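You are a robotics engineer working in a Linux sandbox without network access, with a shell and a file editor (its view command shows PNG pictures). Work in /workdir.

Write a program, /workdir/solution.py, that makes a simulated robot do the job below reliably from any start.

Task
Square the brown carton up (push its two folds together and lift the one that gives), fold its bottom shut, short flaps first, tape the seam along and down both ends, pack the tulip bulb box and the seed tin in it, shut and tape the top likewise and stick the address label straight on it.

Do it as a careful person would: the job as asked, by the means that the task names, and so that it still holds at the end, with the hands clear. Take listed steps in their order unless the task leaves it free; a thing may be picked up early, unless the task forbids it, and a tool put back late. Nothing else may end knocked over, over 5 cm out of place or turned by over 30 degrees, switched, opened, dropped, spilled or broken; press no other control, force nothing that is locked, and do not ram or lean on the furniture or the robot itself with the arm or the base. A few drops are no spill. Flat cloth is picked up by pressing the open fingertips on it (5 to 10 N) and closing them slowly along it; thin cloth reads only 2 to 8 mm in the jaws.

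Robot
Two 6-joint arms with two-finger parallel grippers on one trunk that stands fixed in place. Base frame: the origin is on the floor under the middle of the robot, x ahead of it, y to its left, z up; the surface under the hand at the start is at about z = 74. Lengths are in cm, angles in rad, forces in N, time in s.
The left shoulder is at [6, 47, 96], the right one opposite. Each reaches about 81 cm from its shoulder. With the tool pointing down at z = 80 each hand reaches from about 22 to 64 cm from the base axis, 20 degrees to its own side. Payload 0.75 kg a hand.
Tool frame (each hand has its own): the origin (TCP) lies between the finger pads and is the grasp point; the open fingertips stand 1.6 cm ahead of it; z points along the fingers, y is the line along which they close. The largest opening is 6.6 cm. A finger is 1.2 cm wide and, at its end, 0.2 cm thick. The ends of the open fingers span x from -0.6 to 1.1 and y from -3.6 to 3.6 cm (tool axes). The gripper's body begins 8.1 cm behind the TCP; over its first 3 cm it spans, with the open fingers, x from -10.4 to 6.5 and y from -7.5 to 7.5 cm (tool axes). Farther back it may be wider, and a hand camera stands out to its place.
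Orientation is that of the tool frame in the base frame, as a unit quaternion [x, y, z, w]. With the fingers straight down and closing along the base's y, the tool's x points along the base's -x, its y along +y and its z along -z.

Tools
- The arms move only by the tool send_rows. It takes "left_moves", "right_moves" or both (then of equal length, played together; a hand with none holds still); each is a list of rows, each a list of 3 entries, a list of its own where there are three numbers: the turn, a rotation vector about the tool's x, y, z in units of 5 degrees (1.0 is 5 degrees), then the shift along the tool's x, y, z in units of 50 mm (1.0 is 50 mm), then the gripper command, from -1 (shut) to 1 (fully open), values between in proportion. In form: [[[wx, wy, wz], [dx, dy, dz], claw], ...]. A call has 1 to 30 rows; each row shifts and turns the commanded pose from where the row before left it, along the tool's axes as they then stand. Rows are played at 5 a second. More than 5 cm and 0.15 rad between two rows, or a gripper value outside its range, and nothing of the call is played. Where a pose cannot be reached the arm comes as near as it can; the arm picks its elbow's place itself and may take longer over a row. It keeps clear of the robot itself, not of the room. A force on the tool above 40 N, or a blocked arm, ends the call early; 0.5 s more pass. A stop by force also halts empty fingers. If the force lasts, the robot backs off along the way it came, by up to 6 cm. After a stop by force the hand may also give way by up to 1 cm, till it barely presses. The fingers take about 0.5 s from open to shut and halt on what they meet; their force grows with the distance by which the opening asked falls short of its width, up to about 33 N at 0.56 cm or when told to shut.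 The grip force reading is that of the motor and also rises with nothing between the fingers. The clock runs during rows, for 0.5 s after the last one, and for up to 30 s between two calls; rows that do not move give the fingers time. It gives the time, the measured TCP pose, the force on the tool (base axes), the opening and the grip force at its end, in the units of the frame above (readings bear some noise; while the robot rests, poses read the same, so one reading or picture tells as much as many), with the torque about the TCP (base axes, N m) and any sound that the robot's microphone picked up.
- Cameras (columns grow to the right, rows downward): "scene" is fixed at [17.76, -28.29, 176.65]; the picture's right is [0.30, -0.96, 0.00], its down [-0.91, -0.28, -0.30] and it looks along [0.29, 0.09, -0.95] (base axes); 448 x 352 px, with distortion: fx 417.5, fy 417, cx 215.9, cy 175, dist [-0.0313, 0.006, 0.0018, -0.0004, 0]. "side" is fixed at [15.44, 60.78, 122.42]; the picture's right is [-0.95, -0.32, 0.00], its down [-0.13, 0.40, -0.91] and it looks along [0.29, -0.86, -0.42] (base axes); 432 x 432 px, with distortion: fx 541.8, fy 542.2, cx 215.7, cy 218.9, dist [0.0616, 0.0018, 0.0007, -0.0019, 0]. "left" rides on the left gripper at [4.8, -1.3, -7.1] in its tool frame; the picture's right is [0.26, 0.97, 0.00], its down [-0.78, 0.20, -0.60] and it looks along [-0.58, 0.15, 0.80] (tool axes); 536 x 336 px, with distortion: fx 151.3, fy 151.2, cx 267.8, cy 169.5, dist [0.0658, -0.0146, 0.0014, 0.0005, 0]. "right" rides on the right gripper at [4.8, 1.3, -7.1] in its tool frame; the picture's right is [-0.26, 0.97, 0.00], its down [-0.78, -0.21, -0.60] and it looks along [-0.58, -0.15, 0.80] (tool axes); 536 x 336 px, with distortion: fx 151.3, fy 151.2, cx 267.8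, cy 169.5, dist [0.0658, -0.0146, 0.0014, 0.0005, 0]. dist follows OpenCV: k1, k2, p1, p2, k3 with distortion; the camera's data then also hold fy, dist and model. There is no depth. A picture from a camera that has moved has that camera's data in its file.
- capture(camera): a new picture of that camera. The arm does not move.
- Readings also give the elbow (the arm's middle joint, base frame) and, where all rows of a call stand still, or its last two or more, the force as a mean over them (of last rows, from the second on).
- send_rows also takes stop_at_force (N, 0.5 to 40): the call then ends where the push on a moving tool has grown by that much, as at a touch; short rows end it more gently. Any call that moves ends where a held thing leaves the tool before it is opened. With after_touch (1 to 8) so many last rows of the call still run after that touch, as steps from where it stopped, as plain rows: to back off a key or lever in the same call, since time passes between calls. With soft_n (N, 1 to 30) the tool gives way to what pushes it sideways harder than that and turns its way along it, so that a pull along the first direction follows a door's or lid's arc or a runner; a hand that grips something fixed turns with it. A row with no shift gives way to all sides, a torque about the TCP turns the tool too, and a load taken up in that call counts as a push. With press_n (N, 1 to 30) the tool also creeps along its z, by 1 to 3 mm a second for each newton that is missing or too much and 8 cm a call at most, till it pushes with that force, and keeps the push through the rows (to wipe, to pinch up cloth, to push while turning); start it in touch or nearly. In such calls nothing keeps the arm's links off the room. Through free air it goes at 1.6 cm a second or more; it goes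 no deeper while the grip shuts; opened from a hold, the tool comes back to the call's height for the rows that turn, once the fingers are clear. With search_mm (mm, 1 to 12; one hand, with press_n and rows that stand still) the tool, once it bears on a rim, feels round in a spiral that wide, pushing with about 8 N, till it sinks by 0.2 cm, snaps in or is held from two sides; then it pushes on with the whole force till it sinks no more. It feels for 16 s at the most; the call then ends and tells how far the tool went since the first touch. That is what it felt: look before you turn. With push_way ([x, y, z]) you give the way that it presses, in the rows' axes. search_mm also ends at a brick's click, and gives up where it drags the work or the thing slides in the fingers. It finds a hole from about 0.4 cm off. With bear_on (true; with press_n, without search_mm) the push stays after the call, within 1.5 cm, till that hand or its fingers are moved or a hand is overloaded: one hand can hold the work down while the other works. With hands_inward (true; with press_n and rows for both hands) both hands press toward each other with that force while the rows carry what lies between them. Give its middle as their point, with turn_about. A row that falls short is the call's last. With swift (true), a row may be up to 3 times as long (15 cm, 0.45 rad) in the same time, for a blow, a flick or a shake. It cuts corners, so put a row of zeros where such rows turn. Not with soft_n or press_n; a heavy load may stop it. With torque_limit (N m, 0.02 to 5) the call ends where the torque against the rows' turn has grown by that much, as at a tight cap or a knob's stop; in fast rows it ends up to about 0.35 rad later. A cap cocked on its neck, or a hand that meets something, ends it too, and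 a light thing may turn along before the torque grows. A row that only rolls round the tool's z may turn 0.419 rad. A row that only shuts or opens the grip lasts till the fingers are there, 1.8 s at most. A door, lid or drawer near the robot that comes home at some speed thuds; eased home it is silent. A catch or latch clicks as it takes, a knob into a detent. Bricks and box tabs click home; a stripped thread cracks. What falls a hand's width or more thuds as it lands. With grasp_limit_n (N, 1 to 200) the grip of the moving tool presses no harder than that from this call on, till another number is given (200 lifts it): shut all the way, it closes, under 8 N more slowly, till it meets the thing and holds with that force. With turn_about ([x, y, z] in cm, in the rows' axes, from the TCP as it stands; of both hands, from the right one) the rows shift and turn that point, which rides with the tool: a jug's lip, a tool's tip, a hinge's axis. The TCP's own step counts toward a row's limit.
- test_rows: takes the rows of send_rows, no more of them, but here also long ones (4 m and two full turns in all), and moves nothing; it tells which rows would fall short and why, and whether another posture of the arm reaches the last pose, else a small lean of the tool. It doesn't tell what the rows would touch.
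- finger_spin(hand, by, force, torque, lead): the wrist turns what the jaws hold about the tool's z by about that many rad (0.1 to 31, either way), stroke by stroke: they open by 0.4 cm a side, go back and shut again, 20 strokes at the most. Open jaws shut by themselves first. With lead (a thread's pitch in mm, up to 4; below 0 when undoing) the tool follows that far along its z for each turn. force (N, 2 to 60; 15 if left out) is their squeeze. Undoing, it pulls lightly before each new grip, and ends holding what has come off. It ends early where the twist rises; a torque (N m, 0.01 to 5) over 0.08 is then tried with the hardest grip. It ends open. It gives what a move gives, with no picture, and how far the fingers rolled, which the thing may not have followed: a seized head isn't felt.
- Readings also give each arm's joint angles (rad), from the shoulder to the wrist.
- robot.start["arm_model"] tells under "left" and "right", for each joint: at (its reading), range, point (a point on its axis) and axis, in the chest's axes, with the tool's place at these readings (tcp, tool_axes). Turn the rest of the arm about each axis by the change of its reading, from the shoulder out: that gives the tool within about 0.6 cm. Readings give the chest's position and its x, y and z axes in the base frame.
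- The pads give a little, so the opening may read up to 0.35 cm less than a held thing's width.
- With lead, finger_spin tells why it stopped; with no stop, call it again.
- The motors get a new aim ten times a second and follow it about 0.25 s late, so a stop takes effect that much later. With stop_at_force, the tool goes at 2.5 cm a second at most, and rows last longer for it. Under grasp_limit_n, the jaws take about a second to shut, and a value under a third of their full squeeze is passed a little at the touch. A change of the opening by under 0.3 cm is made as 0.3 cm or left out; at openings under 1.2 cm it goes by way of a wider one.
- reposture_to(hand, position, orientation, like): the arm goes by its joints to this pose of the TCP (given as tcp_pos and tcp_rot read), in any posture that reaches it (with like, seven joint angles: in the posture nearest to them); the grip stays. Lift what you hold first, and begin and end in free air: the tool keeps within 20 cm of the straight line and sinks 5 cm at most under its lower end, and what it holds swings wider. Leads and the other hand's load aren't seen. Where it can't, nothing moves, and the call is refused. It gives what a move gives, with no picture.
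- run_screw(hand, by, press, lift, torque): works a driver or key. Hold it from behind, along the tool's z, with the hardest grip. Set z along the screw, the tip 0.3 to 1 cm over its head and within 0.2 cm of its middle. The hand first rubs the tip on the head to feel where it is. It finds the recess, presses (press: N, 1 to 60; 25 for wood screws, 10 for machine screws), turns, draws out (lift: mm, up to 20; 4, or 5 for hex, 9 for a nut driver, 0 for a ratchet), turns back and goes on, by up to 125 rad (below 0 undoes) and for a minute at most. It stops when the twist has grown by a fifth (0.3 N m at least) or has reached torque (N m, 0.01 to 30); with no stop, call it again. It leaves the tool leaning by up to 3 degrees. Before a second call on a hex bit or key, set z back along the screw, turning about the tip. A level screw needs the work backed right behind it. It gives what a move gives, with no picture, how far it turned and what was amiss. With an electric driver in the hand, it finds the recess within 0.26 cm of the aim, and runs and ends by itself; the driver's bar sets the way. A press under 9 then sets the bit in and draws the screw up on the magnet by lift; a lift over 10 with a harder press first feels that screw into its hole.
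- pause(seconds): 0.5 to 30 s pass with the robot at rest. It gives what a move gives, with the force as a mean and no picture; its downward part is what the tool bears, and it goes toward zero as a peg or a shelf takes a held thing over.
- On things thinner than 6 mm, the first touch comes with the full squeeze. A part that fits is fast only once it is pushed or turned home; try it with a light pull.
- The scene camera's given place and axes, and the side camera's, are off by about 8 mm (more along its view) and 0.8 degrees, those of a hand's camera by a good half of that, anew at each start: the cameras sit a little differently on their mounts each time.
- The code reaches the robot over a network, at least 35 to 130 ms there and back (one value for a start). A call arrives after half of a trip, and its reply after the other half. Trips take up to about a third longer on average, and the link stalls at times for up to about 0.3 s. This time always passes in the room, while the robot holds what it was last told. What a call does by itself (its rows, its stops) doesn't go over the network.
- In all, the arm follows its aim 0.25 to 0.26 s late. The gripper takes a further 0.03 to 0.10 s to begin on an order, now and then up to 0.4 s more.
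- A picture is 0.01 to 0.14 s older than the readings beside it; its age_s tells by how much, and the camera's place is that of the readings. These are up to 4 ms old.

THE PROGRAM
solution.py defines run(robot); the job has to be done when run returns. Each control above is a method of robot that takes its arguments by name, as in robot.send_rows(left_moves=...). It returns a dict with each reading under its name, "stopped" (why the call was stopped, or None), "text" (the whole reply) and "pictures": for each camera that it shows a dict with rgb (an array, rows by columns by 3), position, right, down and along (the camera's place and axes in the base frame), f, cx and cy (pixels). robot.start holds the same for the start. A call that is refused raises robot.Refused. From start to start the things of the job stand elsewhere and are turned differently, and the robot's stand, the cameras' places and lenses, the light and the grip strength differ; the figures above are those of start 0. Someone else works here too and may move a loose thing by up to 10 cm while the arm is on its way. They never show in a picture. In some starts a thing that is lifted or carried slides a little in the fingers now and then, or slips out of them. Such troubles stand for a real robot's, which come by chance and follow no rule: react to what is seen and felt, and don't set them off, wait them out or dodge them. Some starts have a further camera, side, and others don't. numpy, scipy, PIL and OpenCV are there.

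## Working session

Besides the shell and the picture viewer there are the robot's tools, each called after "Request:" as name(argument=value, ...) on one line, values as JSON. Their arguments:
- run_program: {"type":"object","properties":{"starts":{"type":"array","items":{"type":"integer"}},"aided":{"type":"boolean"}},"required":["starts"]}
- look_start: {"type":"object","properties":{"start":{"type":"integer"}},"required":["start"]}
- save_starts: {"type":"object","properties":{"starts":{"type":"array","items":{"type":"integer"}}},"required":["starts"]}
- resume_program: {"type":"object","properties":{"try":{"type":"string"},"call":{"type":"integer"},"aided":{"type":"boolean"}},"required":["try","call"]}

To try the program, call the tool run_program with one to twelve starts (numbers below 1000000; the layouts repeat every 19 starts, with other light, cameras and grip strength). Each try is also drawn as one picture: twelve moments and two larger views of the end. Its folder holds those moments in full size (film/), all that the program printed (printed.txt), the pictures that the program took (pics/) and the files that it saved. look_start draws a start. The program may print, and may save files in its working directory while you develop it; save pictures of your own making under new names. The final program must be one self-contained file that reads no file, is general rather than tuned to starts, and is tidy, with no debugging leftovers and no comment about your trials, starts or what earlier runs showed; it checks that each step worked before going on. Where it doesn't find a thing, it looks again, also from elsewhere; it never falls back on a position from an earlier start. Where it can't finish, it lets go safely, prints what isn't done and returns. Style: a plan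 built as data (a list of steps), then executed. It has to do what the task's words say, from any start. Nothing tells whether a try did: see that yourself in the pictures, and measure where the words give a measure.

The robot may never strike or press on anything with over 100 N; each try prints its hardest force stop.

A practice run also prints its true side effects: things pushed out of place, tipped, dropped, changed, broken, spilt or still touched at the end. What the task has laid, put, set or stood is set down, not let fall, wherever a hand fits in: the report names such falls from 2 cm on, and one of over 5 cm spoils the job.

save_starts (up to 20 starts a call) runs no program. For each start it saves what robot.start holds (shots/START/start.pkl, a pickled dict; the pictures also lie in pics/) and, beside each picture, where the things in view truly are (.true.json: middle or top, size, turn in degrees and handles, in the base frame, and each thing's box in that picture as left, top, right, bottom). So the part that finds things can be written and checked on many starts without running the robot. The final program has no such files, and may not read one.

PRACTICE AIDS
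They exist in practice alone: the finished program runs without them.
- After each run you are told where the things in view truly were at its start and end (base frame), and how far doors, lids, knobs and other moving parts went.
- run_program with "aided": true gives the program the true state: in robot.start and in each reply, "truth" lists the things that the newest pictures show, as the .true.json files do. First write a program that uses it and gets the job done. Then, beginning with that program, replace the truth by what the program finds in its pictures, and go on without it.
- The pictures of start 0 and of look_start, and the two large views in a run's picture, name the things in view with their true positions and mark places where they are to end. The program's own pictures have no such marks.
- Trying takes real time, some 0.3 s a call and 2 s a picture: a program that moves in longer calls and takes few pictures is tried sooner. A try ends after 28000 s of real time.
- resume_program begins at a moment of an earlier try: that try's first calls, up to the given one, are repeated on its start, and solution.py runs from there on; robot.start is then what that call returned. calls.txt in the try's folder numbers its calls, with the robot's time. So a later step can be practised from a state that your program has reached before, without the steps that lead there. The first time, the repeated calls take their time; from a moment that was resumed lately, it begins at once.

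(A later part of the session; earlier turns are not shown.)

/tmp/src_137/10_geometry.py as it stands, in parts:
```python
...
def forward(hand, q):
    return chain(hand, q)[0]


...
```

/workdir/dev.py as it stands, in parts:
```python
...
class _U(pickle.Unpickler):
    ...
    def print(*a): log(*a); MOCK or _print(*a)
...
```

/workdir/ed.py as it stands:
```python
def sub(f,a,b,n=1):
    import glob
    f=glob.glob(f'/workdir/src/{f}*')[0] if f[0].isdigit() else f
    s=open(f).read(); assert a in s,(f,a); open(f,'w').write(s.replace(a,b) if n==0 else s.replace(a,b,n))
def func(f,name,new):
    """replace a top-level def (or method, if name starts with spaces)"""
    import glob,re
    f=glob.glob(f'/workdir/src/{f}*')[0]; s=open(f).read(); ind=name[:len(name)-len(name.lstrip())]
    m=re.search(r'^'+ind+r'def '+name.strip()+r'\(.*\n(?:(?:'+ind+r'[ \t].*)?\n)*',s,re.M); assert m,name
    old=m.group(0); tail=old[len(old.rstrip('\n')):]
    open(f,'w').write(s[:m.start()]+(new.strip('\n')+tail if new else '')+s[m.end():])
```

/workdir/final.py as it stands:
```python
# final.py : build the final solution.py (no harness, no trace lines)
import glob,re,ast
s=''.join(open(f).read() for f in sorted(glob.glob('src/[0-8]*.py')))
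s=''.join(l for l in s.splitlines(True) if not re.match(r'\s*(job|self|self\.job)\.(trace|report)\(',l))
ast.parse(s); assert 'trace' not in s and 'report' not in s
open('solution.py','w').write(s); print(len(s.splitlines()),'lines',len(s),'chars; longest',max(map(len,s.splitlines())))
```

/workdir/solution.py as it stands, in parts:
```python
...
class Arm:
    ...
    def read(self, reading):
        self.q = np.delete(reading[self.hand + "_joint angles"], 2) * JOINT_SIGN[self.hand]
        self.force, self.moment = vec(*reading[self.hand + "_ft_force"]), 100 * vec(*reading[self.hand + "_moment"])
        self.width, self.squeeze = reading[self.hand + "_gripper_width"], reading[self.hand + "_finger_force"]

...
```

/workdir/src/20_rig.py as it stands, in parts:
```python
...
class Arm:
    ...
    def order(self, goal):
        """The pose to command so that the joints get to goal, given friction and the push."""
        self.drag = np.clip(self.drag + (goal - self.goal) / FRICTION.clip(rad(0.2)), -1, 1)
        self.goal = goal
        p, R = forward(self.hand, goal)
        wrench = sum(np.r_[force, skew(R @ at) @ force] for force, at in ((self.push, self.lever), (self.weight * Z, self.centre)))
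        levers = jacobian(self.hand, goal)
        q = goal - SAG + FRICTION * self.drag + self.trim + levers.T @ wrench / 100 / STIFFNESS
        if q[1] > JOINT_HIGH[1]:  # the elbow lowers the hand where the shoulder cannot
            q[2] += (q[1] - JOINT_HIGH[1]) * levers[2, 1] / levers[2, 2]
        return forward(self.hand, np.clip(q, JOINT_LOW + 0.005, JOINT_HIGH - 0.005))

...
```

```bash
cd /workdir && sed -n 1000,1560p solution.py
```

```text
        for hand in (None, *lookouts):
            picture = self.look_out(hand) if hand else self.eyes.look()
            place, extras, match = seek(picture)
            if match >= needed:
                return place, extras
        raise Trouble(f"the {name} is not to be seen")

    def fixtures(self, with_gun=True):
        return [STAND, MOUNT, *self.leaflet, *feeder_blocks(self.label), *(gun_blocks(self.gun) if with_gun else ())]

    def clearance(self, points, aim_at=None):
        """The gap between points and all things but the one that is aimed at."""
        blocks = self.fixtures(aim_at is not self.gun)
        blocks += [item_block(item, place) for item, place in self.items.items() if item is not aim_at]
        above = 20 if self.holding else FLAP * (self.flaps != SHUT)
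        blocks += [box_block(self.box, above)] if self.box not in (None, aim_at) else []
        return min(block.distance(points).min() for block in blocks)

    def find_table(self):
        """The table's outline, and the leaflet that leans at its back."""
        picture, grid = self.eyes.look(), floor_grid()
        wood = morph(morph(is_green(picture.sample(picture.log, grid)), cv2.MORPH_CLOSE, 3), cv2.MORPH_OPEN, 7)
        if wood.sum() * CELL**2 < 1500:
            raise Trouble("the table is not to be seen")
        self.table = ConvexHull(grid[wood, :2]).equations
        pale = (picture.sample(picture.shades["pale"], grid) > 0) & (self.inland(grid) > 0)
        for block in feeder_blocks(self.label):
            pale &= block.distance(grid, level=True) > 5
        sheet, self.leaflet = largest(morph(pale, cv2.MORPH_CLOSE, 3)), []
        if sheet.sum() * CELL**2 > 130:
            middle, (s, t), yaw = cv2.minAreaRect(grid[sheet, :2].astype(np.float32))
            self.leaflet = [Block(Place(vec(*middle, TABLE) + 0.5 * z * X, yaw), both_ways(s / 2), both_ways(t / 2), (0, z + 4))
                            for z in (0, 4, 8, 12)]

    def inland(self, points):
        """How far within the table's outline points lie."""
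        return -(points[..., :2] @ self.table[:, :2].T + self.table[:, 2]).max(-1)

    def at_box(self, points):
        return box_block(self.box).distance(points, level=True) < 2 if self.box else False

    def find_label(self):
        self.label, _ = self.find("label", lambda picture: locate(
            [picture], label_shape, search(picture, feeder_shape(), LABEL_LEVEL, ALL_ROUND, self.at_box)), 0.55)

    def find_gun(self):
        """One view is enough for a gun that lies where it belongs; it takes two to tell how a fallen one rests."""
        def shape(*rest):
            return gun_shape(gun_rest(*rest))

        def guesses(view, rest):
            first = search(view, shape(*rest)[:2], TABLE, ALL_ROUND, self.at_box)
            return first, search(view, shape(*rest)[:2], TABLE, ALL_ROUND, self.at_box, first.p)

        def fitted(views, rests, give):
            return best_fit(locate(views, shape, guess, rest, (3, 3, 10, give, give))
                            for view, rest in product(views, rests) for guess in guesses(view, rest))

        def seek(picture):
            pictures.append(picture)
            place, rest, match = fitted([picture], GUN_RESTS[:1], 0.01)
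            if not home or match > 0.55 and norm(place.p - home.p) < 4:
                return place, rest, match
            return fitted(pictures, GUN_RESTS, 4) if len(pictures) > 1 else (place, rest, 0)

        pictures, home = [], self.places and self.places["gun"].moved(z=TABLE - GUN_LEVEL)
        place, (roll, dip) = self.find("tape gun", seek, 0.34, ["right"])
        lift, self.gun_tilt = gun_rest(roll, dip)
        self.gun, self.gun_roll = place.moved(*lift), 90 * round(abs(roll) / 90)

    @property
    def gun_at_home(self):
        home = self.places["gun"]
        return self.gun_roll == 0 and norm(self.gun.at(9) - home.at(9)) < 4 and abs(wrap(self.gun.yaw - home.yaw)) < 20

    def seek_item(self, picture, item):
        near = [(block, 7) for block in self.leaflet] + [(block, 1) for block in feeder_blocks(self.label)]
        near += [(item_block(TULIPS, self.items[TULIPS]), 1)] if item == TIN else []

        def barred(points):
            return np.any([self.inland(points) < -1, *[block.distance(points, level=True) < by for block, by in near]], 0)

        guesses = [search(picture, item_shape(item), TABLE, range(0, 180, 10) if item.oblong else [0], barred)]
        guesses += [self.items[item]] if item in self.items else []
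        return best_fit(locate([picture], lambda: item_shape(item), guess) for guess in guesses)

    def find_item(self, item):
        self.items[item], _ = self.find(item.name, lambda picture: self.seek_item(picture, item), 0.6)
        return self.items[item]

    def confirm_item(self, item):
        """Make sure, from the left hand just over it, that an item is still where it was seen."""
        picture, place = self.eyes.look("left"), self.items[item]
        seen, _, match = locate([picture], lambda: item_shape(item), place)
        if match < 0.65 or norm(seen.p - place.p) > 0.9 or item.oblong and abs(seen.yaw - place.yaw) > 8:
            raise Trouble(f"the {item.name} has been moved")

    def cover(self, shade, place, *halves):
        """How much of a level rectangle shows a shade, and how much does not."""
        picture, points = self.eyes.look(), place.world(cuboid(*[np.arange(-half, half, CELL) for half in halves], 0))
        shown = picture.sample(picture.shades[shade], points[None]) > 0.5
        return shown.sum() * CELL**2, (~shown).sum() * CELL**2

    def find_lying_carton(self):
        """From above, raised walls can look like a shifted carton; so they are also seen from the left."""
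        angles, aside = ((2,), []) if self.angle < 8 else ((2, 15, 23, 33, 48, 68, 87, 105), [self.look_out("left")])

        def merit(found):
            place, (angle,), match = found
            return match - (min(0.03 * norm(place.p - self.flat.p) + 0.003 * abs(angle - self.angle), 0.15) if self.flat else 0)

        def seek(picture):
            return max((locate([picture, *aside], tube_shape, search(picture, tube_shape(angle), TABLE, range(-135, -39, 5)),
                               [angle], (3, 3, 10, min(angle / 2, 6))) for angle in angles), key=merit)

        self.flat, (self.angle,) = self.find("lying carton", seek, 0.6)

    def seek_box(self, picture, near, flaps):
        """Fit the standing carton near a place; failing that, where the most card shows, turned ever further."""
        level, shut = near.p[2], flaps == SHUT
        loose = level == ON_FLAPS and not shut
        bends = [0.1] * 4 if shut else (20 if flaps == AJAR else 0.7, 1 + 1.2 * flaps[1], 3, 3)
        grid = floor_grid((TABLE + level + FLAP * (not shut)) / 2)
        card = (picture.sample(picture.shades["card"], grid) > 0) & (self.inland(grid) > -8)
        outline = largest(morph(ndimage.binary_fill_holes(card), cv2.MORPH_OPEN, 8))
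        middle = (*grid[outline, :2].mean(0), level) if outline.any() else near.p

        def fitted(guess, shear=0):
            return locate([picture], lambda *x: box_shape(level, *x), guess, (shear, *flaps, 0, 0), (2, 2, 8, 1 + 7 * loose, *bends, 0.12, 0.12))

        fits = [fitted(near)] + [fitted(Place(middle, near.yaw + by)) for by in (0, -25, 25)]
        if best_fit(fits)[-1] < 0.7:
            fits += [fitted(Place(middle, near.yaw + by), 15 * loose) for by in range(-80, 81, 20)]
        return best_fit(fits)

    def find_box(self, near, flaps, lookouts=HANDS):
        self.box, (self.shear, *_) = self.find(
            "standing carton", lambda picture: self.seek_box(picture, near, flaps), 0.5 if flaps == SHUT else 0.6, lookouts)
        self.flaps = flaps

    def find_gun_in_hand(self):
        """See how far the gun has swung in the pinch, from above and from between the left fingers."""
        tool, pictures = self.rig.right.pose, [self.eyes.look(), self.eyes.look("left")]
        shape = gun_shape() + [("card", cuboid((21, 24.3), (-2.2, -2), (-2.4, 2.4)))]

        def model(x):
            held = held_pose(*x)
            return [(shade, (corners @ held.R.T + held.p) @ tool.R.T + tool.p) for shade, corners in shape]

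        x, match = best_fit(fit(pictures, model, vec(angle, *HELD[1:]), (8, 0.5, 0.2, 0.3, 1.5, 1.5)) for angle in range(20, 70, 8))
        if match < 0.08:
            raise Trouble("the tape gun is not to be seen in the hand")
        self.hold_gun(held_pose(*x))

    def hold_gun(self, held):
        self.held = held
        self.slant = deg(np.arctan2(held.R[0, 0], held.R[2, 0]))
        self.rig.right.bear(GUN_WEIGHT, *[held.p + held.R @ point for point in (GUN_CENTRE, ROLLER)])


# ---------------------------------------------------------------- squaring the carton and standing it up
# The lying carton's frame has its origin on the table at the left fold, and s toward the right fold.

def on_flat(flat, z):
    return flat.tool(FLAT / 2, 0, z, 180, 90, 90)


def at_left_fold(flat, s, z, pitch=55):
    return flat.tool(s, 0, z, 0, pitch, -90)


def at_right_fold(flat, s, z):
    return flat.tool(FLAT + s + 0.1, 0, z, 180, 74, 90)


def behind_left_fold(flat, s, z=0, angle=0):
    """The open left hand as a stop: on the table while the wall is a wedge, flatter once the wall is steep."""
    steep = np.interp(angle, (55, 85), (0, 1))
    return flat.tool(s, 0, z + 0.6 + 1.1 * steep, 0, 38 - 7 * steep)


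def span_at(angle):
    """The right jaws open along with the fold, or it wedges between the fingertips."""
    return np.interp(angle, (55, 100, 125), (4.9, 6.2, 6.6))


def astride_fold(flat, angle, sink=0.6):
    """The open right hand, with one finger on the top wall and the other outside the raised right fold."""
    depth = np.interp(angle, (40, 65), (2.2, 1.5))
    pitch = deg(np.arccos(depth / span_at(angle)))
    back = span_at(angle) / 2 * sin(pitch) + depth / np.tan(rad(max(angle, pitch)))
    s, z = 2 * (LONG + WIDE * cos(angle)) + 0.15, CARD + 2 * WIDE * sin(angle)
    return flat.tool(s - back, 0, z - sink - depth / 2, 180, pitch, 90)


def slide_carton(job, goal):
    """Press on the flat carton and take it along, circling a little where it has to turn much."""
    rig, start = job.rig, job.flat
    ends = [place.moved(FLAT / 2) for place in (start, goal)]
    laps = int(max(0, abs(wrap(goal.yaw - start.yaw)) / 2 - norm(ends[1].p - ends[0].p)) / 7 + 0.8)
    path = []
    for share in np.linspace(0, 1, 8 * laps + 2):
        middle, round_about = ends[0].toward(ends[1], share), 1.2 * (heading(360 * laps * share) - X)
        twist = 0.6 * wrap(middle.yaw - start.yaw)  # the fingertips slip round by some of their turn
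        path.append(on_flat(Place(middle.p + round_about, middle.yaw + twist).moved(-FLAT / 2), 0.7))
    rig.right.grip = 1
    rig.fly(right=[on_flat(start, 12), *path])
    rig.move(right=on_flat(start, 2.5))
    rig.settle("right")
    rig.move(right=path[0], step=0.6)
    rig.press(right=np.clip(rig.right.force[2] - 26, -9, 0) * Z)
    rig.move(right=path, step=0.7, swing=0.04, hold=2)
    for _ in range(2):
        lag = (path[-1].p - rig.right.pose.p) * (1, 1, 0)
        rig.move(right=shifted(rig.right.target, lag), step=0.7, hold=1)
    rig.move(right=path[-1])
    rig.press(right=0 * Z)
    rig.move(right=shifted(path[-1], 11 * Z))
    rig.park()
    job.flat = goal


def crack_carton(job, force, height):
    """Push the two folds together, the right fingertip at the height of its crease, and lift that fold as it gives."""
    rig, flat = job.rig, job.flat

    def rising(angle, off=0):
        return flat.tool(2 * (LONG + WIDE * cos(angle)) + 0.2 + off, 0, 2 * WIDE * sin(angle) - 0.6,
                         180, np.interp(angle, (15, 50), (74, 87)), 90)

    def squeeze(push):
        push = norm(rig.right.capped(flat.way(-push)))
        return {"left": rig.left.capped(flat.way(0.8 * push, 0, -5 - 0.22 * push)), "right": flat.way(-push)}

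    def span():
        return norm(tip_of(rig.right.pose) - tip_of(rig.left.pose))

    def rise(angles, push):
        rig.move(left=[at_left_fold(flat, -0.3, left_z, np.interp(a, (15, 35), (55, 58))) for a in angles],
                 right=[rising(a) for a in angles], step=1, push=squeeze(push))

    job.angle = 22
    rig.left.grip = rig.right.grip = -1
    rig.fly(left=[at_left_fold(flat, *stage) for stage in ((-2, 10, 60), (-1, 0), (-1, 0, 58))],
            right=[at_right_fold(flat, 1, 12), at_right_fold(flat, 1, 0), rising(70)])
    rig.move(left=at_left_fold(flat, -1, 3), right=at_right_fold(flat, 1, 3))
    rig.settle(*HANDS)
    rig.move(left=at_left_fold(flat, -1, 1.2), right=at_right_fold(flat, 1, 1.2), step=0.4)
    rig.touch("left", at_left_fold(flat, -1, -1.5), 7)
    rig.press(left=-11 * Z)
    rig.touch("right", at_right_fold(flat, 1, -1.5), 7)
    (s, _, left_z), (_, _, right_z) = flat.local(tip_of(rig.left.target)), flat.local(tip_of(rig.right.pose))
    flat = flat.moved(s + 0.3)
    rig.move(right=at_right_fold(flat, -0.3, right_z + height), step=0.3)
    rig.press(rows=4, **squeeze(16))
    opened = span() - 0.9
    rig.move(right=at_right_fold(flat, -0.6, 2.1), step=0.4)
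    back = [at_right_fold(flat, -0.6, 3), at_right_fold(flat, 2, 3)]
    if span() > opened:  # else a fingertip has slid off its fold
        rig.press(rows=4, **squeeze(force))
        rig.stay("right", rows=2)
        rise(range(15, 36, 5), 12)
        back = [rising(20), rising(8), rising(8, 3)]
        if span() < opened:
            rise(range(40, 71, 5), 6)
            back = [rising(55), rising(40), rising(35, 3)]
    rig.move(right=[*back, shifted(back[-1], 8 * Z)], step=1.5, push={"right": 0 * Z})
    rig.press(left=0 * Z)
    rig.move(left=[at_left_fold(flat, -1.8, 1, 58), at_left_fold(flat, -2.5, 10, 60)], step=1.5)
    rig.park()


def backing_place(job):
    """Where, and facing which way, the left hand backs the left fold: with its wrist bent and its body clear of things."""
    flat, outward = job.flat, azimuth(job.flat.p - SHOULDER["left"])

    def dislike(place):
        body = hand_points([behind_left_fold(place, s, 0, angle) for s, angle in product((-2, -0.5), (0, 100))])
        return (shortfall(2 * (job.clearance(body) - 1.4 - job.attempt), abs(place.yaw - outward) - 8)
                + norm(place.p - flat.p) / 3 + abs(place.yaw - flat.yaw) / 16)

    return min((flat.moved(-3.3 * sin(max(slew - 8, 0)), t, yaw=slew) for t, slew in product((0, -1.5), range(-8, 17, 2))), key=dislike)


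def overbend_carton(job, shift):
    """Raise the walls, take the carton right by shift, and lean it well past square, so that it springs back to square."""
    rig, flat, first = job.rig, job.flat, min(job.angle, 95)
    along, moved = flat.way(1), flat.moved(shift)
    near = shifted(astride_fold(flat, first, 0), 2.2 * along)
    backing = backing_place(job)

    def stop(*stage, by=0):
        return shifted(behind_left_fold(backing, *stage), by * along)

    rig.left.grip, rig.right.grip = 1, grip_for(span_at(first))
    rig.fly(left=[stop(-3, 7, 90), stop(-2, 0, first), stop(0, 0, 100, by=shift)],
            right=[shifted(near, 8 * Z), near, astride_fold(flat, 100), astride_fold(moved, 135)])
    rig.move(left=stop(-1.8, 1.5, first), right=shifted(near, 1.5 * Z))
    rig.move(left=stop(-0.9, 1, first), right=near, step=0.5)
    rig.settle(*HANDS, within=0.2)
    if first < 55:
        rig.touch("left", stop(-0.9, -0.8, first), 7)
    low = np.clip(rig.left.target.p[2] - stop(0, 0, first).p[2], -0.4, 0.5)
    rig.move(left=stop(-0.6, low, first), right=astride_fold(flat, first + 1, 0), step=0.5,
             push={"left": -6 * (first < 55) * Z})
    for last, push, down in ((55, 4, 6), (100, 3, 0)):
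        angles = np.arange(last, first, -5)[::-1]
        if len(angles):
            rig.move(left=[stop(-0.4 - 0.005 * a, low * (a < 85), a) for a in angles],
                     right=[astride_fold(flat, a) for a in angles], step=1, grip={"right": grip_for(span_at(last))},
                     push={"left": 0.6 * push * along - down * Z, "right": -push * along})
            first = last
    if shift:
        rig.move(left=stop(-0.9, 0.3, 100, by=shift), right=astride_fold(moved, 100), step=1, push={"left": 2.5 * along})
    rig.move(right=astride_fold(moved, 100, 1), hold=1, push={"right": -4 * along - 7 * Z})
    rig.move(left=[stop(s, z, 100, by=shift) for s, z in ((-5, 2.5), (-8, 10), (-12, 19))], step=2, push={"left": 0 * Z})
    rig.move(right=[astride_fold(moved, a, 0.7) for a in (105, 110, 115, 120, 125)], step=1, grip={"right": 1})
    rig.touch("right", astride_fold(moved, 136), 9)
    rig.stay("right", rows=12)
    rig.move(right=[astride_fold(moved, a, 0.5) for a in range(125, 99, -5)], step=1, push={"right": 0 * Z})
    rig.move(right=shifted(rig.right.target, -8 * rig.right.target.R[:, 2]))
    rig.park()
    job.flat, job.angle = moved, 85


def pinch_offset(swivel):
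    """How far from the crease the fingertips stay, so that the swivelled hand's body keeps off the flap's edge."""
    return np.interp(abs(swivel), (12, 30), (1.3, 3.7))


def to_near_flap(top, pitch, swivel):
    """The way of the right hand onto the near flap of the lying carton's top wall."""
    def hand(depth, extra):
        R = aim(top.yaw + 90, pitch + extra, -90) @ turn(Y, swivel)
        return tip(top.at(0, -HIGH - pinch_offset(swivel)) - depth * R[:, 2], R)

    clear = 10 - 1.15 * pinch_offset(swivel)
    return [shifted(hand(clear + 0.5, 10), 7 * Z), shifted(hand(clear, 5), -0.15 * clear * Z),
            shifted(hand(clear / 2, 2), -0.06 * clear * Z), hand(0, 0)]


def top_wall(flat, angle):
    return flat.moved(LONG + 2 * WIDE * cos(angle), 0, CARD / 2 + 2 * WIDE * sin(angle))


def standing_up(top, goal, pitch, swivel):
    """The way of the pinched flap from the lying carton to the one that stands on its top flaps."""
    def hand(place, z, pitch):
        return tip(place.at(z=z), aim(place.yaw + 90, pitch, -90) @ turn(Y, swivel))

    start, end = top.moved(t=-HIGH - pinch_offset(swivel)), goal.moved(t=WIDE, z=pinch_offset(swivel))
    return [hand(start, 11, pitch), hand(start.toward(end, 0.4), 15, 42), hand(end.moved(t=-4), 12, 72),
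            hand(end.moved(t=-2), 8, 84), hand(end, 3.5, 87), hand(end, -0.3, 87), hand(end, 8, 80)]


def stand_carton(job, goal, pitch, swivel):
    """Pinch a bottom flap, let the carton hang from it, and set it down on its top flaps."""
    rig, top = job.rig, top_wall(job.flat, job.angle)
    approach, way = to_near_flap(top, pitch, swivel), standing_up(top, goal, pitch, swivel)
    rig.right.grip = 1
    rig.fly(right=approach + way)
    rig.move(right=approach[1])
    rig.settle("right")
    rig.move(right=approach[2:], step=1.5)
    for limit in (15, 200):
        if rig.right.width > 0.8:
            rig.jaws(rows=6, limit=limit, right=-1)
    rig.move(right=way[:-2], push={"right": 0.9 * Z})
    rig.settle("right")
    rig.move(right=way[-2], step=0.7, hold=1, push={"right": 0 * Z})
    rig.jaws(right=0)
    rig.move(right=way[-1])
    rig.park()
    job.box = goal


# ---------------------------------------------------------------- folding an end shut

def beside_flap(angle, radius, off):
    """How far inward and up from its crease a point lies that is off the outside of a bent flap."""
    return radius * sin(angle) - off * cos(angle), radius * cos(angle) + off * sin(angle)


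def at_short_flap(box, side, angle, az, pitch, off=0.4, up=0):
    inward, z = beside_flap(angle, np.interp(angle, (30, 75, 135, 160), (6.3, 4.0, 3.5, 3.3)), off)
    return box.tool(side * (LONG - inward), 0, z - 0.4 + up, 90 + 90 * side + az, pitch, 90 * side)


def at_far_flap(box, angle, off=0.5, back=0):
    inward, z = beside_flap(angle, np.interp(angle, (30, 90), (6.2, 5.5)), off)
    flat = np.interp(angle, (30, 85), (0, 1))  # at first, the finger's shank keeps off the flap's corner
    pose = box.tool(-5.2 - back, WIDE - inward, z, 14 * flat - 41, 26, -13 * flat)
    return shifted(pose, 3.4 * pose.R[:, 1])


def across_seam(box):
    return box.tool(6.6, -1, 0.4, -35, 28)


def round_gun(box):
    return box.tool(5.5, 9.5, 0.4, -18, 28)


def beside_seam(box):
    pose = box.tool(1, 5.7, 0.4, -42, 28)
    return shifted(pose, -box.way(np.clip(stretch("left", pose) - 57.5, 0, 4)))


def crease_short_flaps(job):
    """Fold both short flaps in at once, so that the pushes cancel; the spread fingertips keep the walls square."""
    rig, box = job.rig, job.box

    def hand(side, angle, off=0.5, up=0):
        inward, z = beside_flap(angle, np.interp(angle, (60, 96), (6.2, 4.6)), off)
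        return box.tool(side * (LONG - inward), 0, z - 0.4 + up, 90 + 90 * side, 60)

    def go(*stages, push=0, **options):
        rig.move(left=[hand(-1, *stage) for stage in stages], right=[hand(1, *stage) for stage in stages],
                 push={"left": box.way(push), "right": box.way(-push)}, **options)

    rig.left.grip = rig.right.grip = 1
    rig.fly(**{name: [hand(side, 0, 3, 8), hand(side, 0, 2), hand(side, 96)] for name, side in zip(HANDS, (-1, 1))})
    go((0, 2))
    rig.settle(*HANDS)
    go((0, 0.8), step=1.3)
    go((16,), push=3, step=1)
    go((32,), (48,), push=2.5, step=1)
    go((64,), (80,), (96,), step=1, hold=5)
    go((60, 1), (40, 2.5, 2), (0, 4, 10), step=2)


def pin_short_flaps(job):
    """Overbend the right short flap, hold the left one, and wedge the right fingers between their tips."""
    rig, box = job.rig, job.box

    def left(angle, off=0.4, up=0):
        return at_short_flap(box, -1, angle, -25, np.interp(angle, (45, 100), (20, 25)), off, up)

    def right(angle, off=0.4, up=0):
        return at_short_flap(box, 1, angle, 0, np.interp(angle, (110, 150), (60, 78)), off, up)

    def wedge(z, roll=-90, s=0):
        return box.tool(s, -3.9, z, 180, 90, roll)

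    def level():
        """The wedge with the flaps level: the narrower the jaws, the farther up the tapered fingers the flaps are."""
        return wedge(max(rig.right.width - 6.55, -2.45))

    def spread(z):
        """Open the jaws between the flaps' tips till they stall or the flaps lift the hand; give their width."""
        rig.jaws(right=grip_for(3.6))
        rig.move(right=wedge(z), step=1)
        rig.settle("right")
        height = rig.right.pose.p[2]
        for width in np.arange(3.92, 6.6, 0.32):
            before = rig.right.width
            rig.jaws(rows=1, right=grip_for(width))
            if rig.right.width - before < 0.17 or rig.right.pose.p[2] > height + 0.3:
                break
        return rig.right.width

    over = [wedge(9, 90, 5), wedge(9, 0, 5), wedge(9, -90, 5), wedge(5), wedge(2)]
    rig.left.grip = rig.right.grip = -1
    rig.fly(left=[left(45, 1, 8), left(100), at_far_flap(box, 0, 2.5, 12), at_far_flap(box, 90), across_seam(box), beside_seam(box)],
            right=[right(45, 1, 10), right(150), *over, wedge(-2)])
    rig.move(left=left(40, 1, 1), right=right(40, 1, 1))
    rig.settle(*HANDS, within=0.25)
    angles = range(60, 151, 15)
    rig.move(step=1, hold=15, push={"left": -7 * Z},
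             left=[left(min(angle, 100)) for angle in angles], right=[right(angle) for angle in angles])
    rig.move(left=left(82), push={"left": -3 * Z})
    rig.move(right=[right(120), right(90, 1.5), right(70, 2, 1), *over], swing=0.14)
    rig.settle("right")
    expect(spread(-0.3) < 5.6 or spread(-1.1) < 5.9, "the fingers did not catch the short flaps")
    width = rig.right.width
    rig.jaws(rows=1, right=grip_for(width - 0.35))
    rig.jaws(rows=1, right=grip_for(width + 0.08))
    rig.move(right=level(), step=0.5, hold=1, push={"right": -4 * Z})
    for _ in range(3):
        above = rig.right.pose.p[2] - level().p[2]
        if above > 0.15:
            rig.move(right=shifted(rig.right.target, -min(above, 0.5) * Z), hold=1)
    rig.move(right=level())
    expect(rig.right.pose.p[2] < level().p[2] + 0.8, "the short flaps did not go down")
    rig.move(left=[left(80, 1.2), shifted(left(80, 1.7), box.way(-8))], push={"left": 0 * Z})


def fold_far_flap(job):
    """One left finger folds the far long flap; the other then hooks the far wall."""
    rig, box, wedge = job.rig, job.box, job.rig.right.target

    def lag():
        return box.R.T @ (rig.left.pose.p - rig.left.target.p)

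    def stroke():
        """Tell whether the flap went down; where it jams, the right hand's camera makes more room for it."""
        rig.move(left=at_far_flap(box, 0, 2))
        rig.settle("left")
        rig.move(left=at_far_flap(box, 0))
        for angle in (20, 45, 70, 90):
            rig.move(left=at_far_flap(box, angle), right=rig.right.target, step=0.7,
                     push={"left": -9 * box.way(0, cos(angle), sin(angle)), "right": box.way(0, 5 * cos(angle), -4)})
            if lag()[1] > 0.9:  # a short flap that stands too high is in the way
                sink = np.clip(box.local(tip_of(rig.right.pose))[2] - max(rig.right.width - 7, -2.7), 0, 0.45)
                rig.move(right=shifted(rig.right.target, -sink * Z), hold=4)
            if norm(lag()) > 2.8 or angle >= 70 and (norm(lag()) > 2 or lag()[2] < -1):
                rig.move(left=rig.left.pose, right=shifted(wedge, box.way(0, -0.6, 0.3)), step=1, push={"left": 0 * Z, "right": -4 * Z})
                rig.move(left=[shifted(rig.left.target, box.way(-4, 0, 8)), shifted(at_far_flap(box, 0, 2), 4 * Z)], step=1.5)
                return False
        return True

    rig.move(left=[at_far_flap(box, 0, 2.5, back) for back in (12, 3)], grip={"left": 1})
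    job.flaps = STRAINED
    expect(stroke() or stroke(), "the far flap did not fold")
    job.flaps = AJAR
    rig.press(left=-13 * Z)
    rig.jaws(rows=2, right=-0.5)
    rig.move(right=[shifted(rig.right.target, box.way(*by)) for by in ((0, 0, 2), (0, -0.5, 5), (8, 0, 14))],
             step=1.5, push={"right": 0 * Z})


def catch_far_flap(job):
    """Press the folded far flap down again."""
    rig, way = job.rig, [at_far_flap(job.box, angle) for angle in (20, 45, 70, 90)]
    rig.left.grip = 1
    rig.fly(left=[shifted(way[0], 6 * Z), *way, across_seam(job.box), beside_seam(job.box)])
    rig.move(left=way, step=1, push={"left": -5 * Z})
    rig.press(left=-13 * Z)


def fold_near_flap(job, force):
    rig, box = job.rig, job.box

    def right(angle, off=0.4):
        inward, z = beside_flap(angle, np.interp(angle, (10, 90), (6.5, 4.5)), off)
        return box.tool(0, inward + 3.3 - WIDE, z, 180, 55)

    rig.right.grip = 1
    rig.fly(right=[shifted(right(0, 2), box.way(2, 0, 10)), right(0, 2), right(90)])
    rig.move(right=right(0, 2))
    rig.settle("right")
    rig.move(right=right(0))
    hook = rig.left.target
    for angle in (20, 45, 70, 90):
        rig.move(left=hook, right=right(angle), step=0.7,
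                 push={"left": box.way(0, -1.2 * force * cos(angle), -13), "right": force * box.way(0, cos(angle), -sin(angle))})
    rig.press(right=-14 * Z)


def shift_hold(rig, hand, way, force, grip=1):
    """Lift a hand off the carton, take it over the poses of way, and press it down at the last."""
    rig.press(rows=1, **{hand: 0 * Z})
    rig.move(grip={hand: grip}, **{hand: [shifted(pose, 2.3 * Z) for pose in (rig.arms[hand].target, *way)]})
    rig.settle(hand, within=0.25)
    rig.move(step=1, **{hand: way[-1]})
    rig.press(rows=3, **{hand: -force * Z})


def hand_over_flaps(job):
    """Hand over hand, till the left fingers hold both flaps near the right end."""
    rig, box = job.rig, job.box
```

```bash
cd /workdir && cat > unused.py <<'E'
import ast,re,collections,builtins
s=open('solution.py').read(); t=ast.parse(s)
names=collections.Counter(re.findall(r'[A-Za-z_][A-Za-z_0-9]*',s))
defs=[]
for n in ast.walk(t):
    if isinstance(n,(ast.FunctionDef,ast.ClassDef)): defs.append(n.name)
for n in t.body:
    if isinstance(n,ast.Assign):
        for x in ast.walk(n.targets[0]):
            if isinstance(x,ast.Name): defs.append(x.id)
    if isinstance(n,(ast.Import,ast.ImportFrom)): defs+= [(a.asname or a.name) for a in n.names]
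loads=collections.Counter([n.id for n in ast.walk(t) if isinstance(n,ast.Name) and isinstance(n.ctx,ast.Load)]+[n.attr for n in ast.walk(t) if isinstance(n,ast.Attribute) and isinstance(n.ctx,ast.Load)])
print('unused defs',[d for d in defs if loads[d]==0])
# attrs stored never loaded
print('attrs',{n.attr for n in ast.walk(t) if isinstance(n,ast.Attribute) and isinstance(n.ctx,ast.Store) and loads[n.attr]==0})
top=set(defs)|set(dir(builtins))
def check(f,outer):
    st={n.id for n in ast.walk(f) if isinstance(n,ast.Name) and isinstance(n.ctx,ast.Store)}
    ld={n.id for n in ast.walk(f) if isinstance(n,ast.Name) and isinstance(n.ctx,ast.Load)}
    ar={a.arg for n in ast.walk(f) if isinstance(n,ast.arguments) for a in n.args+n.kwonlyargs+[x for x in (n.vararg,n.kwarg) if x]}
    u=(st|ar)-ld-{'_','self'}
    if u: print('unused in',f.name,u)
    m=ld-st-ar-top
    if m: print('undefined in',f.name,m)
for n in t.body:
    if isinstance(n,ast.FunctionDef): check(n,top)
    if isinstance(n,ast.ClassDef):
        for f in n.body:
            if isinstance(f,ast.FunctionDef): check(f,top)
E
python3 unused.py; grep -n "print(" solution.py; grep -n -i -E "#.*(run|trial|start [0-9]|seen in|earlier)" solution.py; awk 'length>130' solution.py | wc -l; sed -n 1560,1830p solution.py
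```

```text
unused defs ['run', '__init__', '__init__', '__init__', '__init__', '__init__', '__init__', '__init__', '__init__', '__init__']
attrs set()
unused in order {'p'}
unused in search {'points'}
unused in label_strain {'pitch'}
undefined in let_go {'trouble'}
undefined in carry_out {'trouble'}
2274:def footprint(item, place):
2287:        points = footprint(item, place)
2300:    theirs = [(cost, footprint(other, place)) for cost, place in waiting_places(job, other, room, job.fixtures())] if moves else []
2569:            print(f"Trouble with letting go: {trouble}")
2582:            print(f"Trouble with '{step.what}': {trouble}")
2596:        print("Not done:", "; ".join(step.what for step in undone))
2598:        print("The carton is packed, taped and labelled.")
20
    rig, box = job.rig, job.box
    shift_hold(rig, "left", [box.tool(-6, 0, 0.4, -25, 26)], 15)
    shift_hold(rig, "right", [box.tool(9.7, 0.6, 0.4, 180, 50)], 14)
    shift_hold(rig, "left", [across_seam(box)], 20)
    rig.move(right=[shifted(rig.right.target, box.way(*by)) for by in ((0, 0, 2), (8, 0, 14))], push={"right": 0 * Z})


# ---------------------------------------------------------------- taping

def lifting_way(job, dip):
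    """The way onto the gun's handle, up, round to where the gun points outward, and to the carton's right end."""
    gun, home, hanging = job.gun, job.places["gun"], held_pose(*HELD)
    facing, outward = gun.yaw + job.gun_roll, azimuth(home.p - SHOULDER["right"])
    ahead = np.clip(STAND_FRONT + 12 - gun.at(-6)[0], 0, 4)  # near the stand, the nose is not dragged back

    def way(lean, up, off, long_way):
        by = wrap(outward + off - facing)
        by -= long_way * np.copysign(360, by)
        lifting = [Pose(gun.at(1 + s, 0, 1 + z), aim(facing, pitch)) for s, z, pitch in ((0, 20, 90 - lean), (0, 0, 90 - lean), (2 + ahead, 14, 85 - lean))]
        turning = [Pose(gun.moved(6 + ahead).toward(home.moved(7), share).at(z=up), aim(facing + share * by, pitch))
                   for share, pitch in np.linspace((0, 70 - abs(lean) / 2), (1, 70 + job.gun_roll / 9), 7)]
        return [*lifting, *turning, Pose(home.at(10, 0, 33), aim(outward + off, 15)),
                *[with_gun(hanging, job.box, *stage) for stage in ((22, 4, -15, -6), (18, 3, -10, -6))]]

    def clear(way):
        noses = [pose.p + far * (cos(job.gun_roll) * cos(dip) * np.cross(pose.R[:, 1], Z) - sin(dip) * Z)
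                 for pose, far in product(way[4:-3], (14, NOSE))]
        return min(job.clearance(hand_points(way[:3]), gun) + 1, job.clearance(vec(*noses), gun) - 3)

    return best_way(job.rig.right, (way(*how) for how in product((0, 25, -25), (31, 26), (45, 60, 30), (0, 1))), clear=clear)


def rub_gun(job, *points):
    """Press the shut fingertips on the gun at the first point, and take it along by friction through the others."""
    rig = job.rig

    def way(az, pitch):
        return [tip(point, aim(az, pitch)) for point in (points[0] + 14 * Z, *points, points[-1] + 16 * Z)]

    path = best_way(rig.right, (way(az, pitch) for pitch in (88, 74, 62) for az in (0, -45, 45, -90, 90, -135, 135)),
                    clear=lambda way: job.clearance(hand_points(way, 0), job.gun))
    rig.right.grip = -1
    rig.fly(right=path)
    rig.move(right=path[1], step=1.5)
    rig.settle("right")
    rig.right.unsure = True
    rig.move(right=[path[1]] * 9 + path[2:-1], step=norm(np.diff(points, axis=0), axis=1).sum() / 19, press_n=7)
    rig.move(right=path[-1])
    rig.park("right")
    job.find_gun()


def topple_gun(job):
    """Draw a gun that stands on edge clear of the stand and tip it over by the top of its roll, best onto its side plate."""
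    top = job.gun.moved(*job.gun_tilt @ ROLL + ROLL_RADIUS * Z)
    out = np.clip(STAND_FRONT + 5 - job.gun.at(-6)[0], 0, 12) * X

    def dislike(side):
        points = top.world(sheet((-15, 11), (4 * side, 13 * side), -8)) + out
        return 2 * side * job.gun_tilt[1, 2] - min(job.clearance(points, job.gun), job.inland(points).min() + 3, 3)

    side = sorted((1, -1), key=dislike)[job.attempt % 4 == 3]
    rub_gun(job, top.at(0, 0.7 * side), top.at(0, 0.7 * side) + out, top.at(0, 8 * side) + out)
    expect(job.gun_roll != 90, "the tape gun stands on edge")


def drag_gun(job):
    """Draw a fallen gun to where there is room to lift it, unless it has that."""
    gun = job.gun
    ends = vec(gun.p, gun.at(*job.gun_tilt @ GUN_CENTRE))

    def dislike(by):
        handle, roll = ends + by
        reach = norm((handle - SHOULDER["right"])[:2])
        return 2 * norm(by) + shortfall(job.clearance(handle, gun) - 13, job.clearance(roll, gun) - 11, 2 * (job.inland(roll) - 8),
                                        reach - 25, 47 - reach, (6 - norm(roll - job.places["gun"].at(10))) / 2)

    by = min(cuboid(range(-24, 25, 3), range(-39, 22, 3), 0), key=dislike)
    if norm(by) > 3.5:
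        rub_gun(job, ends[1] + 3.4 * Z, ends[1] + 3.4 * Z + by)


def free_gun(job):
    """Get a gun that has fallen or been moved to lie flat and in the open."""
    if job.gun_roll == 90:
        topple_gun(job)
    if not job.gun_at_home:
        drag_gun(job)


def take_gun(job):
    """Pinch the handle from above, lift it so that the gun swings down in the pinch, and show it to the cameras."""
    rig, path = job.rig, lifting_way(job, 52)
    rig.right.grip = 1
    rig.fly(right=path)
    rig.move(right=shifted(path[1], 3 * Z))
    rig.settle("right")
    rig.move(right=path[1], step=1)
    rig.jaws(rows=5, limit=200, right=-1)
    expect(1.8 < rig.right.width < 2.8, "the fingers missed the tape gun's handle")
    rig.move(right=path[2:-3], step=2.5, push={"right": GUN_WEIGHT * Z})
    rig.right.push = 0 * Z
    job.hold_gun(held_pose(*HELD))
    dip = deg(np.arccos(min(PAD_GRIP * rig.right.squeeze / (GUN_WEIGHT * GUN_CENTRE[0]), 0.75)))
    pitch = dip - HELD[0]
    for _ in range(3):
        rig.move(right=[Pose(path[-3].p, aim(azimuth(path[-3].R[:, 2]), pitch)), *path[-2:]], step=2.5, hold=2)
        job.find_gun_in_hand()
        pitch -= 0.5 * (HELD[0] - job.slant)
        if job.slant > HELD[0] - 3:
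            break
        rig.move(right=path[-2], step=2.5)


def gun_over(box, s, z, lean, t=0):
    """The gun's pose with the roller's middle at a point over the seam; it leans back by lean."""
    R = box.R @ turn(Y, -lean) @ np.column_stack([-Z, -X, Y])
    return Pose(box.at(s, t, z) - R @ ROLLER, R)


def with_gun(held, box, *stage):
    gun = gun_over(box, *stage)
    R = gun.R @ held.R.T
    return Pose(gun.p - R @ held.p, R)


class Strip:
    """Lays one strip: up the left end, along the seam, down the right end. Each 2 cm that stick are heard to rip."""

    WALL, TOP = LONG + CARD / 2 + ROLLER_RADIUS, CARD / 2 + ROLLER_RADIUS
    APPROACH = (20, 6, -20, -6), (8, 6, -15, -8), (-12, 5, -8, -8), (-15.5, 3, -5, -6)
    ASIDE = -1.4, 1.4, -3, 3

    def __init__(self, job):
        self.job, self.rig, self.box = job, job.rig, job.box
        self.stage, self.width = (-15, -5, 0), job.rig.right.width
        self.line = self.side = 0.0  # where the seam has been felt to be, and how far the arm has to aim off it

    def hand(self, *stage):
        return with_gun(self.job.held, self.box, *stage)

    @property
    def roller(self):
        pose = self.rig.right.pose
        return self.box.local(pose.p + pose.R @ self.rig.right.lever)

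    @property
    def lag(self):
        """How far the roller has given way, told by how far the handle has forced the jaws apart."""
        return np.interp(self.rig.right.width - self.width, (0.01, 0.04, 0.8), (0.6, 1.7, 7.5))

    def roll(self, s, z, lean, along=0, down=0, step=0.7, **options):
        """Move the roller, keeping it over the seam and pushing with these forces; give the number of rips."""
        stages = np.linspace(self.stage, (s, z, lean), int(abs(lean - self.stage[2]) / 6) + 2)[1:]
        self.stage, self.rig.heard = stages[-1], ""
        self.rig.move(right=[self.hand(*stage, self.line + self.side) for stage in stages], step=step,
                      push={"right": self.box.way(along, 0, -down)}, **options)
        self.side = np.clip(self.side + 0.5 * (self.line - self.roller[1]), -1.2, 1.2)
        return self.rig.heard.count("rip")

    def stick(self, stage, onward, off, along=0, down=0):
        """Roll on to a stage; where nothing rips, roll a little onward, then lift off and feel for the seam to either side."""
        if self.roll(*stage, along, down):
            return
        stage, middle = vec(*stage) + (*onward, 0), self.line
        for by in (*self.ASIDE, None):
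            if self.roll(*stage, 1.3 * along, 1.3 * down, hold=1):
                return
            expect(by and "snap" not in self.rig.heard, "the tape does not stick")
            if self.roll(*stage + (*off, 0)):
                self.roll(*stage, along, down)
                return
            self.line = middle + by
            self.roll(*stage + (*off, 0))

    def start(self):
        arm = self.rig.right
        self.rig.move(step=2.5, right=[self.hand(*stage) for stage in (*self.APPROACH, (-15.5, -2, 0, -2), self.stage)])
        for self.line in (0, *self.ASIDE):
            self.roll(-14, -5, -2, step=1.5)
            self.rig.settle("right", within=0.2)
            self.roll(-self.WALL - 0.5, -5, -2)
            bite, rips, free = 2.2, 0, arm.moment  # the gun gives way in the pinch
            for z in (-5, -4.5, -3.9):
                rips += self.roll(bite - self.WALL, z, 1, 5, hold=int(not rips))
                force = abs((arm.moment - free) @ arm.pose.R[:, 2]) / arm.lever[0]
                bite += np.clip(0.5 * (5 - force), 0, 0.8) * (not rips)
            rips = rips or self.roll(-self.WALL - 1, -3.9, -2)
            if rips:
                break
        expect(rips, "the tape did not stick to the left end")
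        if rips < 2:
            self.stick((bite - self.WALL, -3, 1), (0, 0.5), (-3.2, 0), 5)
        self.roll(bite - self.WALL, -1.2, 1, 5)
        self.roll(0.8 - self.WALL, -0.3, -2, 2)
        for s in (0.6 - self.WALL, -9):
            self.roll(s, self.TOP + 0.6, -4)

    def run_along(self):
        """The left hand makes way only once the tape has taken on both flaps."""
        force = 9
        self.roll(-9.4, self.TOP - 0.2, -4, 0, force, hold=1)
        expect(self.roller[2] > self.TOP - 1.2, "the roller is not on the carton")
        for s in np.linspace(-7.1, 6.7, 6):
            self.stick((s, self.TOP - 0.2, -6), (0.6, 0), (0, 1.2), 1, force)
            expect(self.lag < 3, "the roller has stuck")
            force = np.clip(force + 0.5 * (6 - self.rig.right.force[2]), 5, 16)
            if self.job.holding == across_seam:
                self.job.holding = beside_seam
                shift_hold(self.rig, "left", [round_gun(self.box), beside_seam(self.box)], 20, grip=-1)
        self.roll(9.4, self.TOP - 0.2, -6, 1, force)
        self.roll(10, self.TOP + 0.3, -8)
        self.roll(self.WALL + 1.5, self.TOP + 1, -70, step=2.5)

    def finish(self):
        z = self.lag - 1.3
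        self.roll(self.WALL + 1.7, z, -90, step=2)
        self.stick((self.WALL, z, -90), (-0.4, -0.5), (1.8, 0), -6)
        for z in np.arange(self.stage[1] - 0.6, -6, -0.6):
            ripped = self.roll(self.stage[0], z, -90, -7)
            if self.roller[2] - self.lag < (-3.1 if ripped else -5):
                break
        for lean in (-50, -40, -32, -24, -16):
            give = self.lag - 0.6
            self.roll(self.WALL - 0.5 * give * cos(lean), -4.3 - give * sin(lean), lean, -4, step=2)
            if "snap" in self.rig.heard:
                break
        self.rig.move(right=[self.hand(self.WALL + 6, -3, lean), self.hand(*self.APPROACH[0])], step=1.5, push={"right": 0 * Z})
        expect("snap" in self.rig.heard, "the blade did not cut the tape")

    def withdraw(self):
        """Take the gun off the carton from wherever it is."""
        stages = [stage for stage in self.APPROACH[::-1] if stage[0] > min(self.roller[0], 20) - 7]
        self.rig.move(right=[self.hand(*stage) for stage in stages], step=2, push={"right": 0 * Z})


def return_gun(job):
    """Stand the gun on its nose and lower the handle till it lies as it lay."""
    rig, gun = job.rig, job.places["gun"]
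    reach = (NOSE - job.held.R[:, 0] @ (PINCH * Z - job.held.p)) * X

    def hand(dip, pitch, az, up=0):
        pinch = gun.at(NOSE) + (up + 0.8 * sin(dip)) * Z - aim(gun.yaw + az, dip - 90) @ reach
        R = aim(gun.yaw + az, pitch)
        return Pose(pinch - PINCH * R[:, 2], R)

    def way(pitch, az):
        return [*[hand(66, 66 - job.slant, az, up) for up in (8, 2)],
                *[hand(dip, np.interp(dip, (0, 66), (pitch, 66 - job.slant)), np.interp(dip, (0, 30), (0.3 * az, az)))
                  for dip in range(66, -1, -11)]]

    Strip(job).withdraw()
    path = best_way(rig.right, (way(pitch, az) for az in (0, 15, 30) for pitch in (70, 52, 90)), onward=True)
    rig.move(right=path[:2], step=2.5)
    rig.settle("right", within=0.3)
    rig.right.bear()
    rig.move(right=path[2:], step=1.5)
    rig.jaws(rows=4, right=0.6)
    job.held = None
    rig.move(right=shifted(rig.right.target, 14 * Z))
    rig.park("right")


# ---------------------------------------------------------------- turning over

def at_ends(axis, angle, off=0, steeper=0, lead=-10):
    """Both hands at the end walls, on the axis that the carton has been turned about by angle; the left one is ahead by lead."""
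    return {hand: tip(axis.at(side * (LONG + CARD / 2 + off)),
                      turn(axis.way(1), roll) @ aim(axis.yaw + 90 + 90 * side, pitch * cos(roll), 180))
            for hand, side, pitch, roll in (("left", -1, 15 + steeper, angle + lead), ("right", 1, 20 + steeper / 2, angle))}
```

```bash
cd /workdir && grep -n "def label_strain" -A12 src/*.py | head -30; cat > /tmp/p.py <<'E'
from ed import *
sub('20','        p, R = forward(self.hand, goal)\n','        R = forward(self.hand, goal).R\n')
E
PYTHONPATH=. python3 /tmp/p.py; awk 'length>135 {print FILENAME": "$0}' src/*.py | grep -v "trace(" | cut -c1-200
```

```text
src/80_plan.py:139:def label_strain(job, box, az, pitch, room, drawback):
src/80_plan.py-140-    return drawback + shortfall(2 * (box_block(box).distance(room).min() - 1.7)) + Need(Z, left=to_carton(ORIGIN, az)[2:]).strain(job, box)
src/80_plan.py-141-
src/80_plan.py-142-
src/80_plan.py-143-def labelling_place(job):
src/80_plan.py-144-    """Where the shut carton leaves the left hand room at the feeder; it slides only lengthwise, on an arc."""
src/80_plan.py-145-    ends = at_ends(ORIGIN.moved(z=1.3 - HIGH), 180, 3, 18)
src/80_plan.py-146-    sliding = Need(sheet(both_ways(LONG), both_ways(WIDE), -5), cuboid(both_ways(LONG - 3), both_ways(WIDE - 3), 0),
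src/80_plan.py-147-                   left=[ends["left"]], right=[ends["right"]])
src/80_plan.py-148-    box, grips = job.box, label_grips(job)
src/80_plan.py-149-
src/80_plan.py-150-    def cost(place):
src/80_plan.py-151-        return (min(label_strain(job, place, *grip) for grip in grips)
src/45_job.py:             return locate([picture], lambda *x: box_shape(level, *x), guess, (shear, *flaps, 0, 0), (2, 2, 8, 1 + 7 * loose, *bends, 0.12, 0.12))
src/55_square.py:     return min((flat.moved(-3.3 * sin(max(slew - 8, 0)), t, yaw=slew) for t, slew in product((0, -1.5), range(-8, 17, 2))), key=dislike)
src/60_close.py:                 rig.move(left=rig.left.pose, right=shifted(wedge, box.way(0, -0.6, 0.3)), step=1, push={"left": 0 * Z, "right": -4 * Z})
src/65_tape.py:         lifting = [Pose(gun.at(1 + s, 0, 1 + z), aim(facing, pitch)) for s, z, pitch in ((0, 20, 90 - lean), (0, 0, 90 - lean), (2 + ahead, 14, 85 - lean))]
src/70_pack.py:               *[(end.moved(z=z), 180, off, steeper) for z, off, steeper in ((6, 0, 0), (1.5, 0, 0), (0, 0, 0), (0, 2, 10), (18, 5, 10))]]
src/70_pack.py:         return min(*[rig.arms[hand].posture(paths[hand])[0] for hand in HANDS], 0.07 * job.clearance(hand_points(paths["left"]), job.box))
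src/70_pack.py:     """Of several paths, the first that keeps well off the joint limits and is clear, or else the best; onward: from where the arm is."""
src/75_label.py:     peel = best_way(rig.left, ([left(0.3, 1.2, pitch), left(4, 1.2, pitch), left(9, 3, 35), left(14, 14, 30)] for pitch in (56, 50, 44, 38)), True)
src/80_plan.py:     left, right = ([at_ends(ORIGIN.moved(z=-HIGH - 1.3 * cos(turned)), way * turned, 3, turned / 10, 15 * way)[hand] for way in (1, -1)]
src/80_plan.py:     return drawback + shortfall(2 * (box_block(box).distance(room).min() - 1.7)) + Need(Z, left=to_carton(ORIGIN, az)[2:]).strain(job, box)
src/80_plan.py:     return shortfall(item_block(item, place).distance(room).min() - 2 - margin, beside - 6.5 - margin, 57 - margin - reach, (reach - 24) / 2)
```

```bash
cd /workdir && python3 final.py && cp solution.py /tmp/before_wrap.py && awk 'length>128 && length<=135 {print FILENAME": "$0}' src/*.py | grep -v "trace(" | cut -c1-200
```

```text
2598 lines 121295 chars; longest 156
src/20_rig.py:         wrench = sum(np.r_[force, skew(R @ at) @ force] for force, at in ((self.push, self.lever), (self.weight * Z, self.centre)))
src/40_things.py:     parts = [("red", cuboid((-6, 5.5 + side / 2), (-1.2, 1.2), (-1.7, 1.7))), ("card", drum(*ROLL[:2], (-2.4, 2.4), ROLL_RADIUS)),
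src/45_job.py:         x, match = best_fit(fit(pictures, model, vec(angle, *HELD[1:]), (8, 0.5, 0.2, 0.3, 1.5, 1.5)) for angle in range(20, 70, 8))
src/60_close.py:     rig.fly(left=[left(45, 1, 8), left(100), at_far_flap(box, 0, 2.5, 12), at_far_flap(box, 90), across_seam(box), beside_seam(box)],
src/60_close.py:                  push={"left": box.way(0, -1.2 * force * cos(angle), -13), "right": force * box.way(0, cos(angle), -sin(angle))})
src/65_tape.py:         return 2 * norm(by) + shortfall(job.clearance(handle, gun) - 13, job.clearance(roll, gun) - 11, 2 * (job.inland(roll) - 8),
src/70_pack.py:     """Both hands at the end walls, on the axis that the carton has been turned about by angle; the left one is ahead by lead."""
src/70_pack.py:     return {hand: [at_ends(place.moved(z=1.3 - HIGH + up), 180, off, 18 * (place.p[2] < ON_FLAPS))[hand] for place, up, off in stages]
src/70_pack.py:     path = best_way(rig.left, ways(place), clear=lambda way: job.clearance(hand_points(way[:2] + way[-1:] * (not job.box)), item))
src/75_label.py:     return tip(label.at(PINCHED, 0, z) - back * heading(label.yaw + az), turn(label.way(0, 1), pitch) @ aim(label.yaw + az, 0, 90))
src/75_label.py:     """Lay the label on the far half of the top. The right fingers dab it down, and hold the carton while the left ones peel off."""
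src/80_plan.py:                           + norm(place.p - start.p) / 20 + abs(yaw) / 120 + shortfall(2 * footing) + crowding(points, blocks), place))
src/80_plan.py:     theirs = [(cost, footprint(other, place)) for cost, place in waiting_places(job, other, room, job.fixtures())] if moves else []
```

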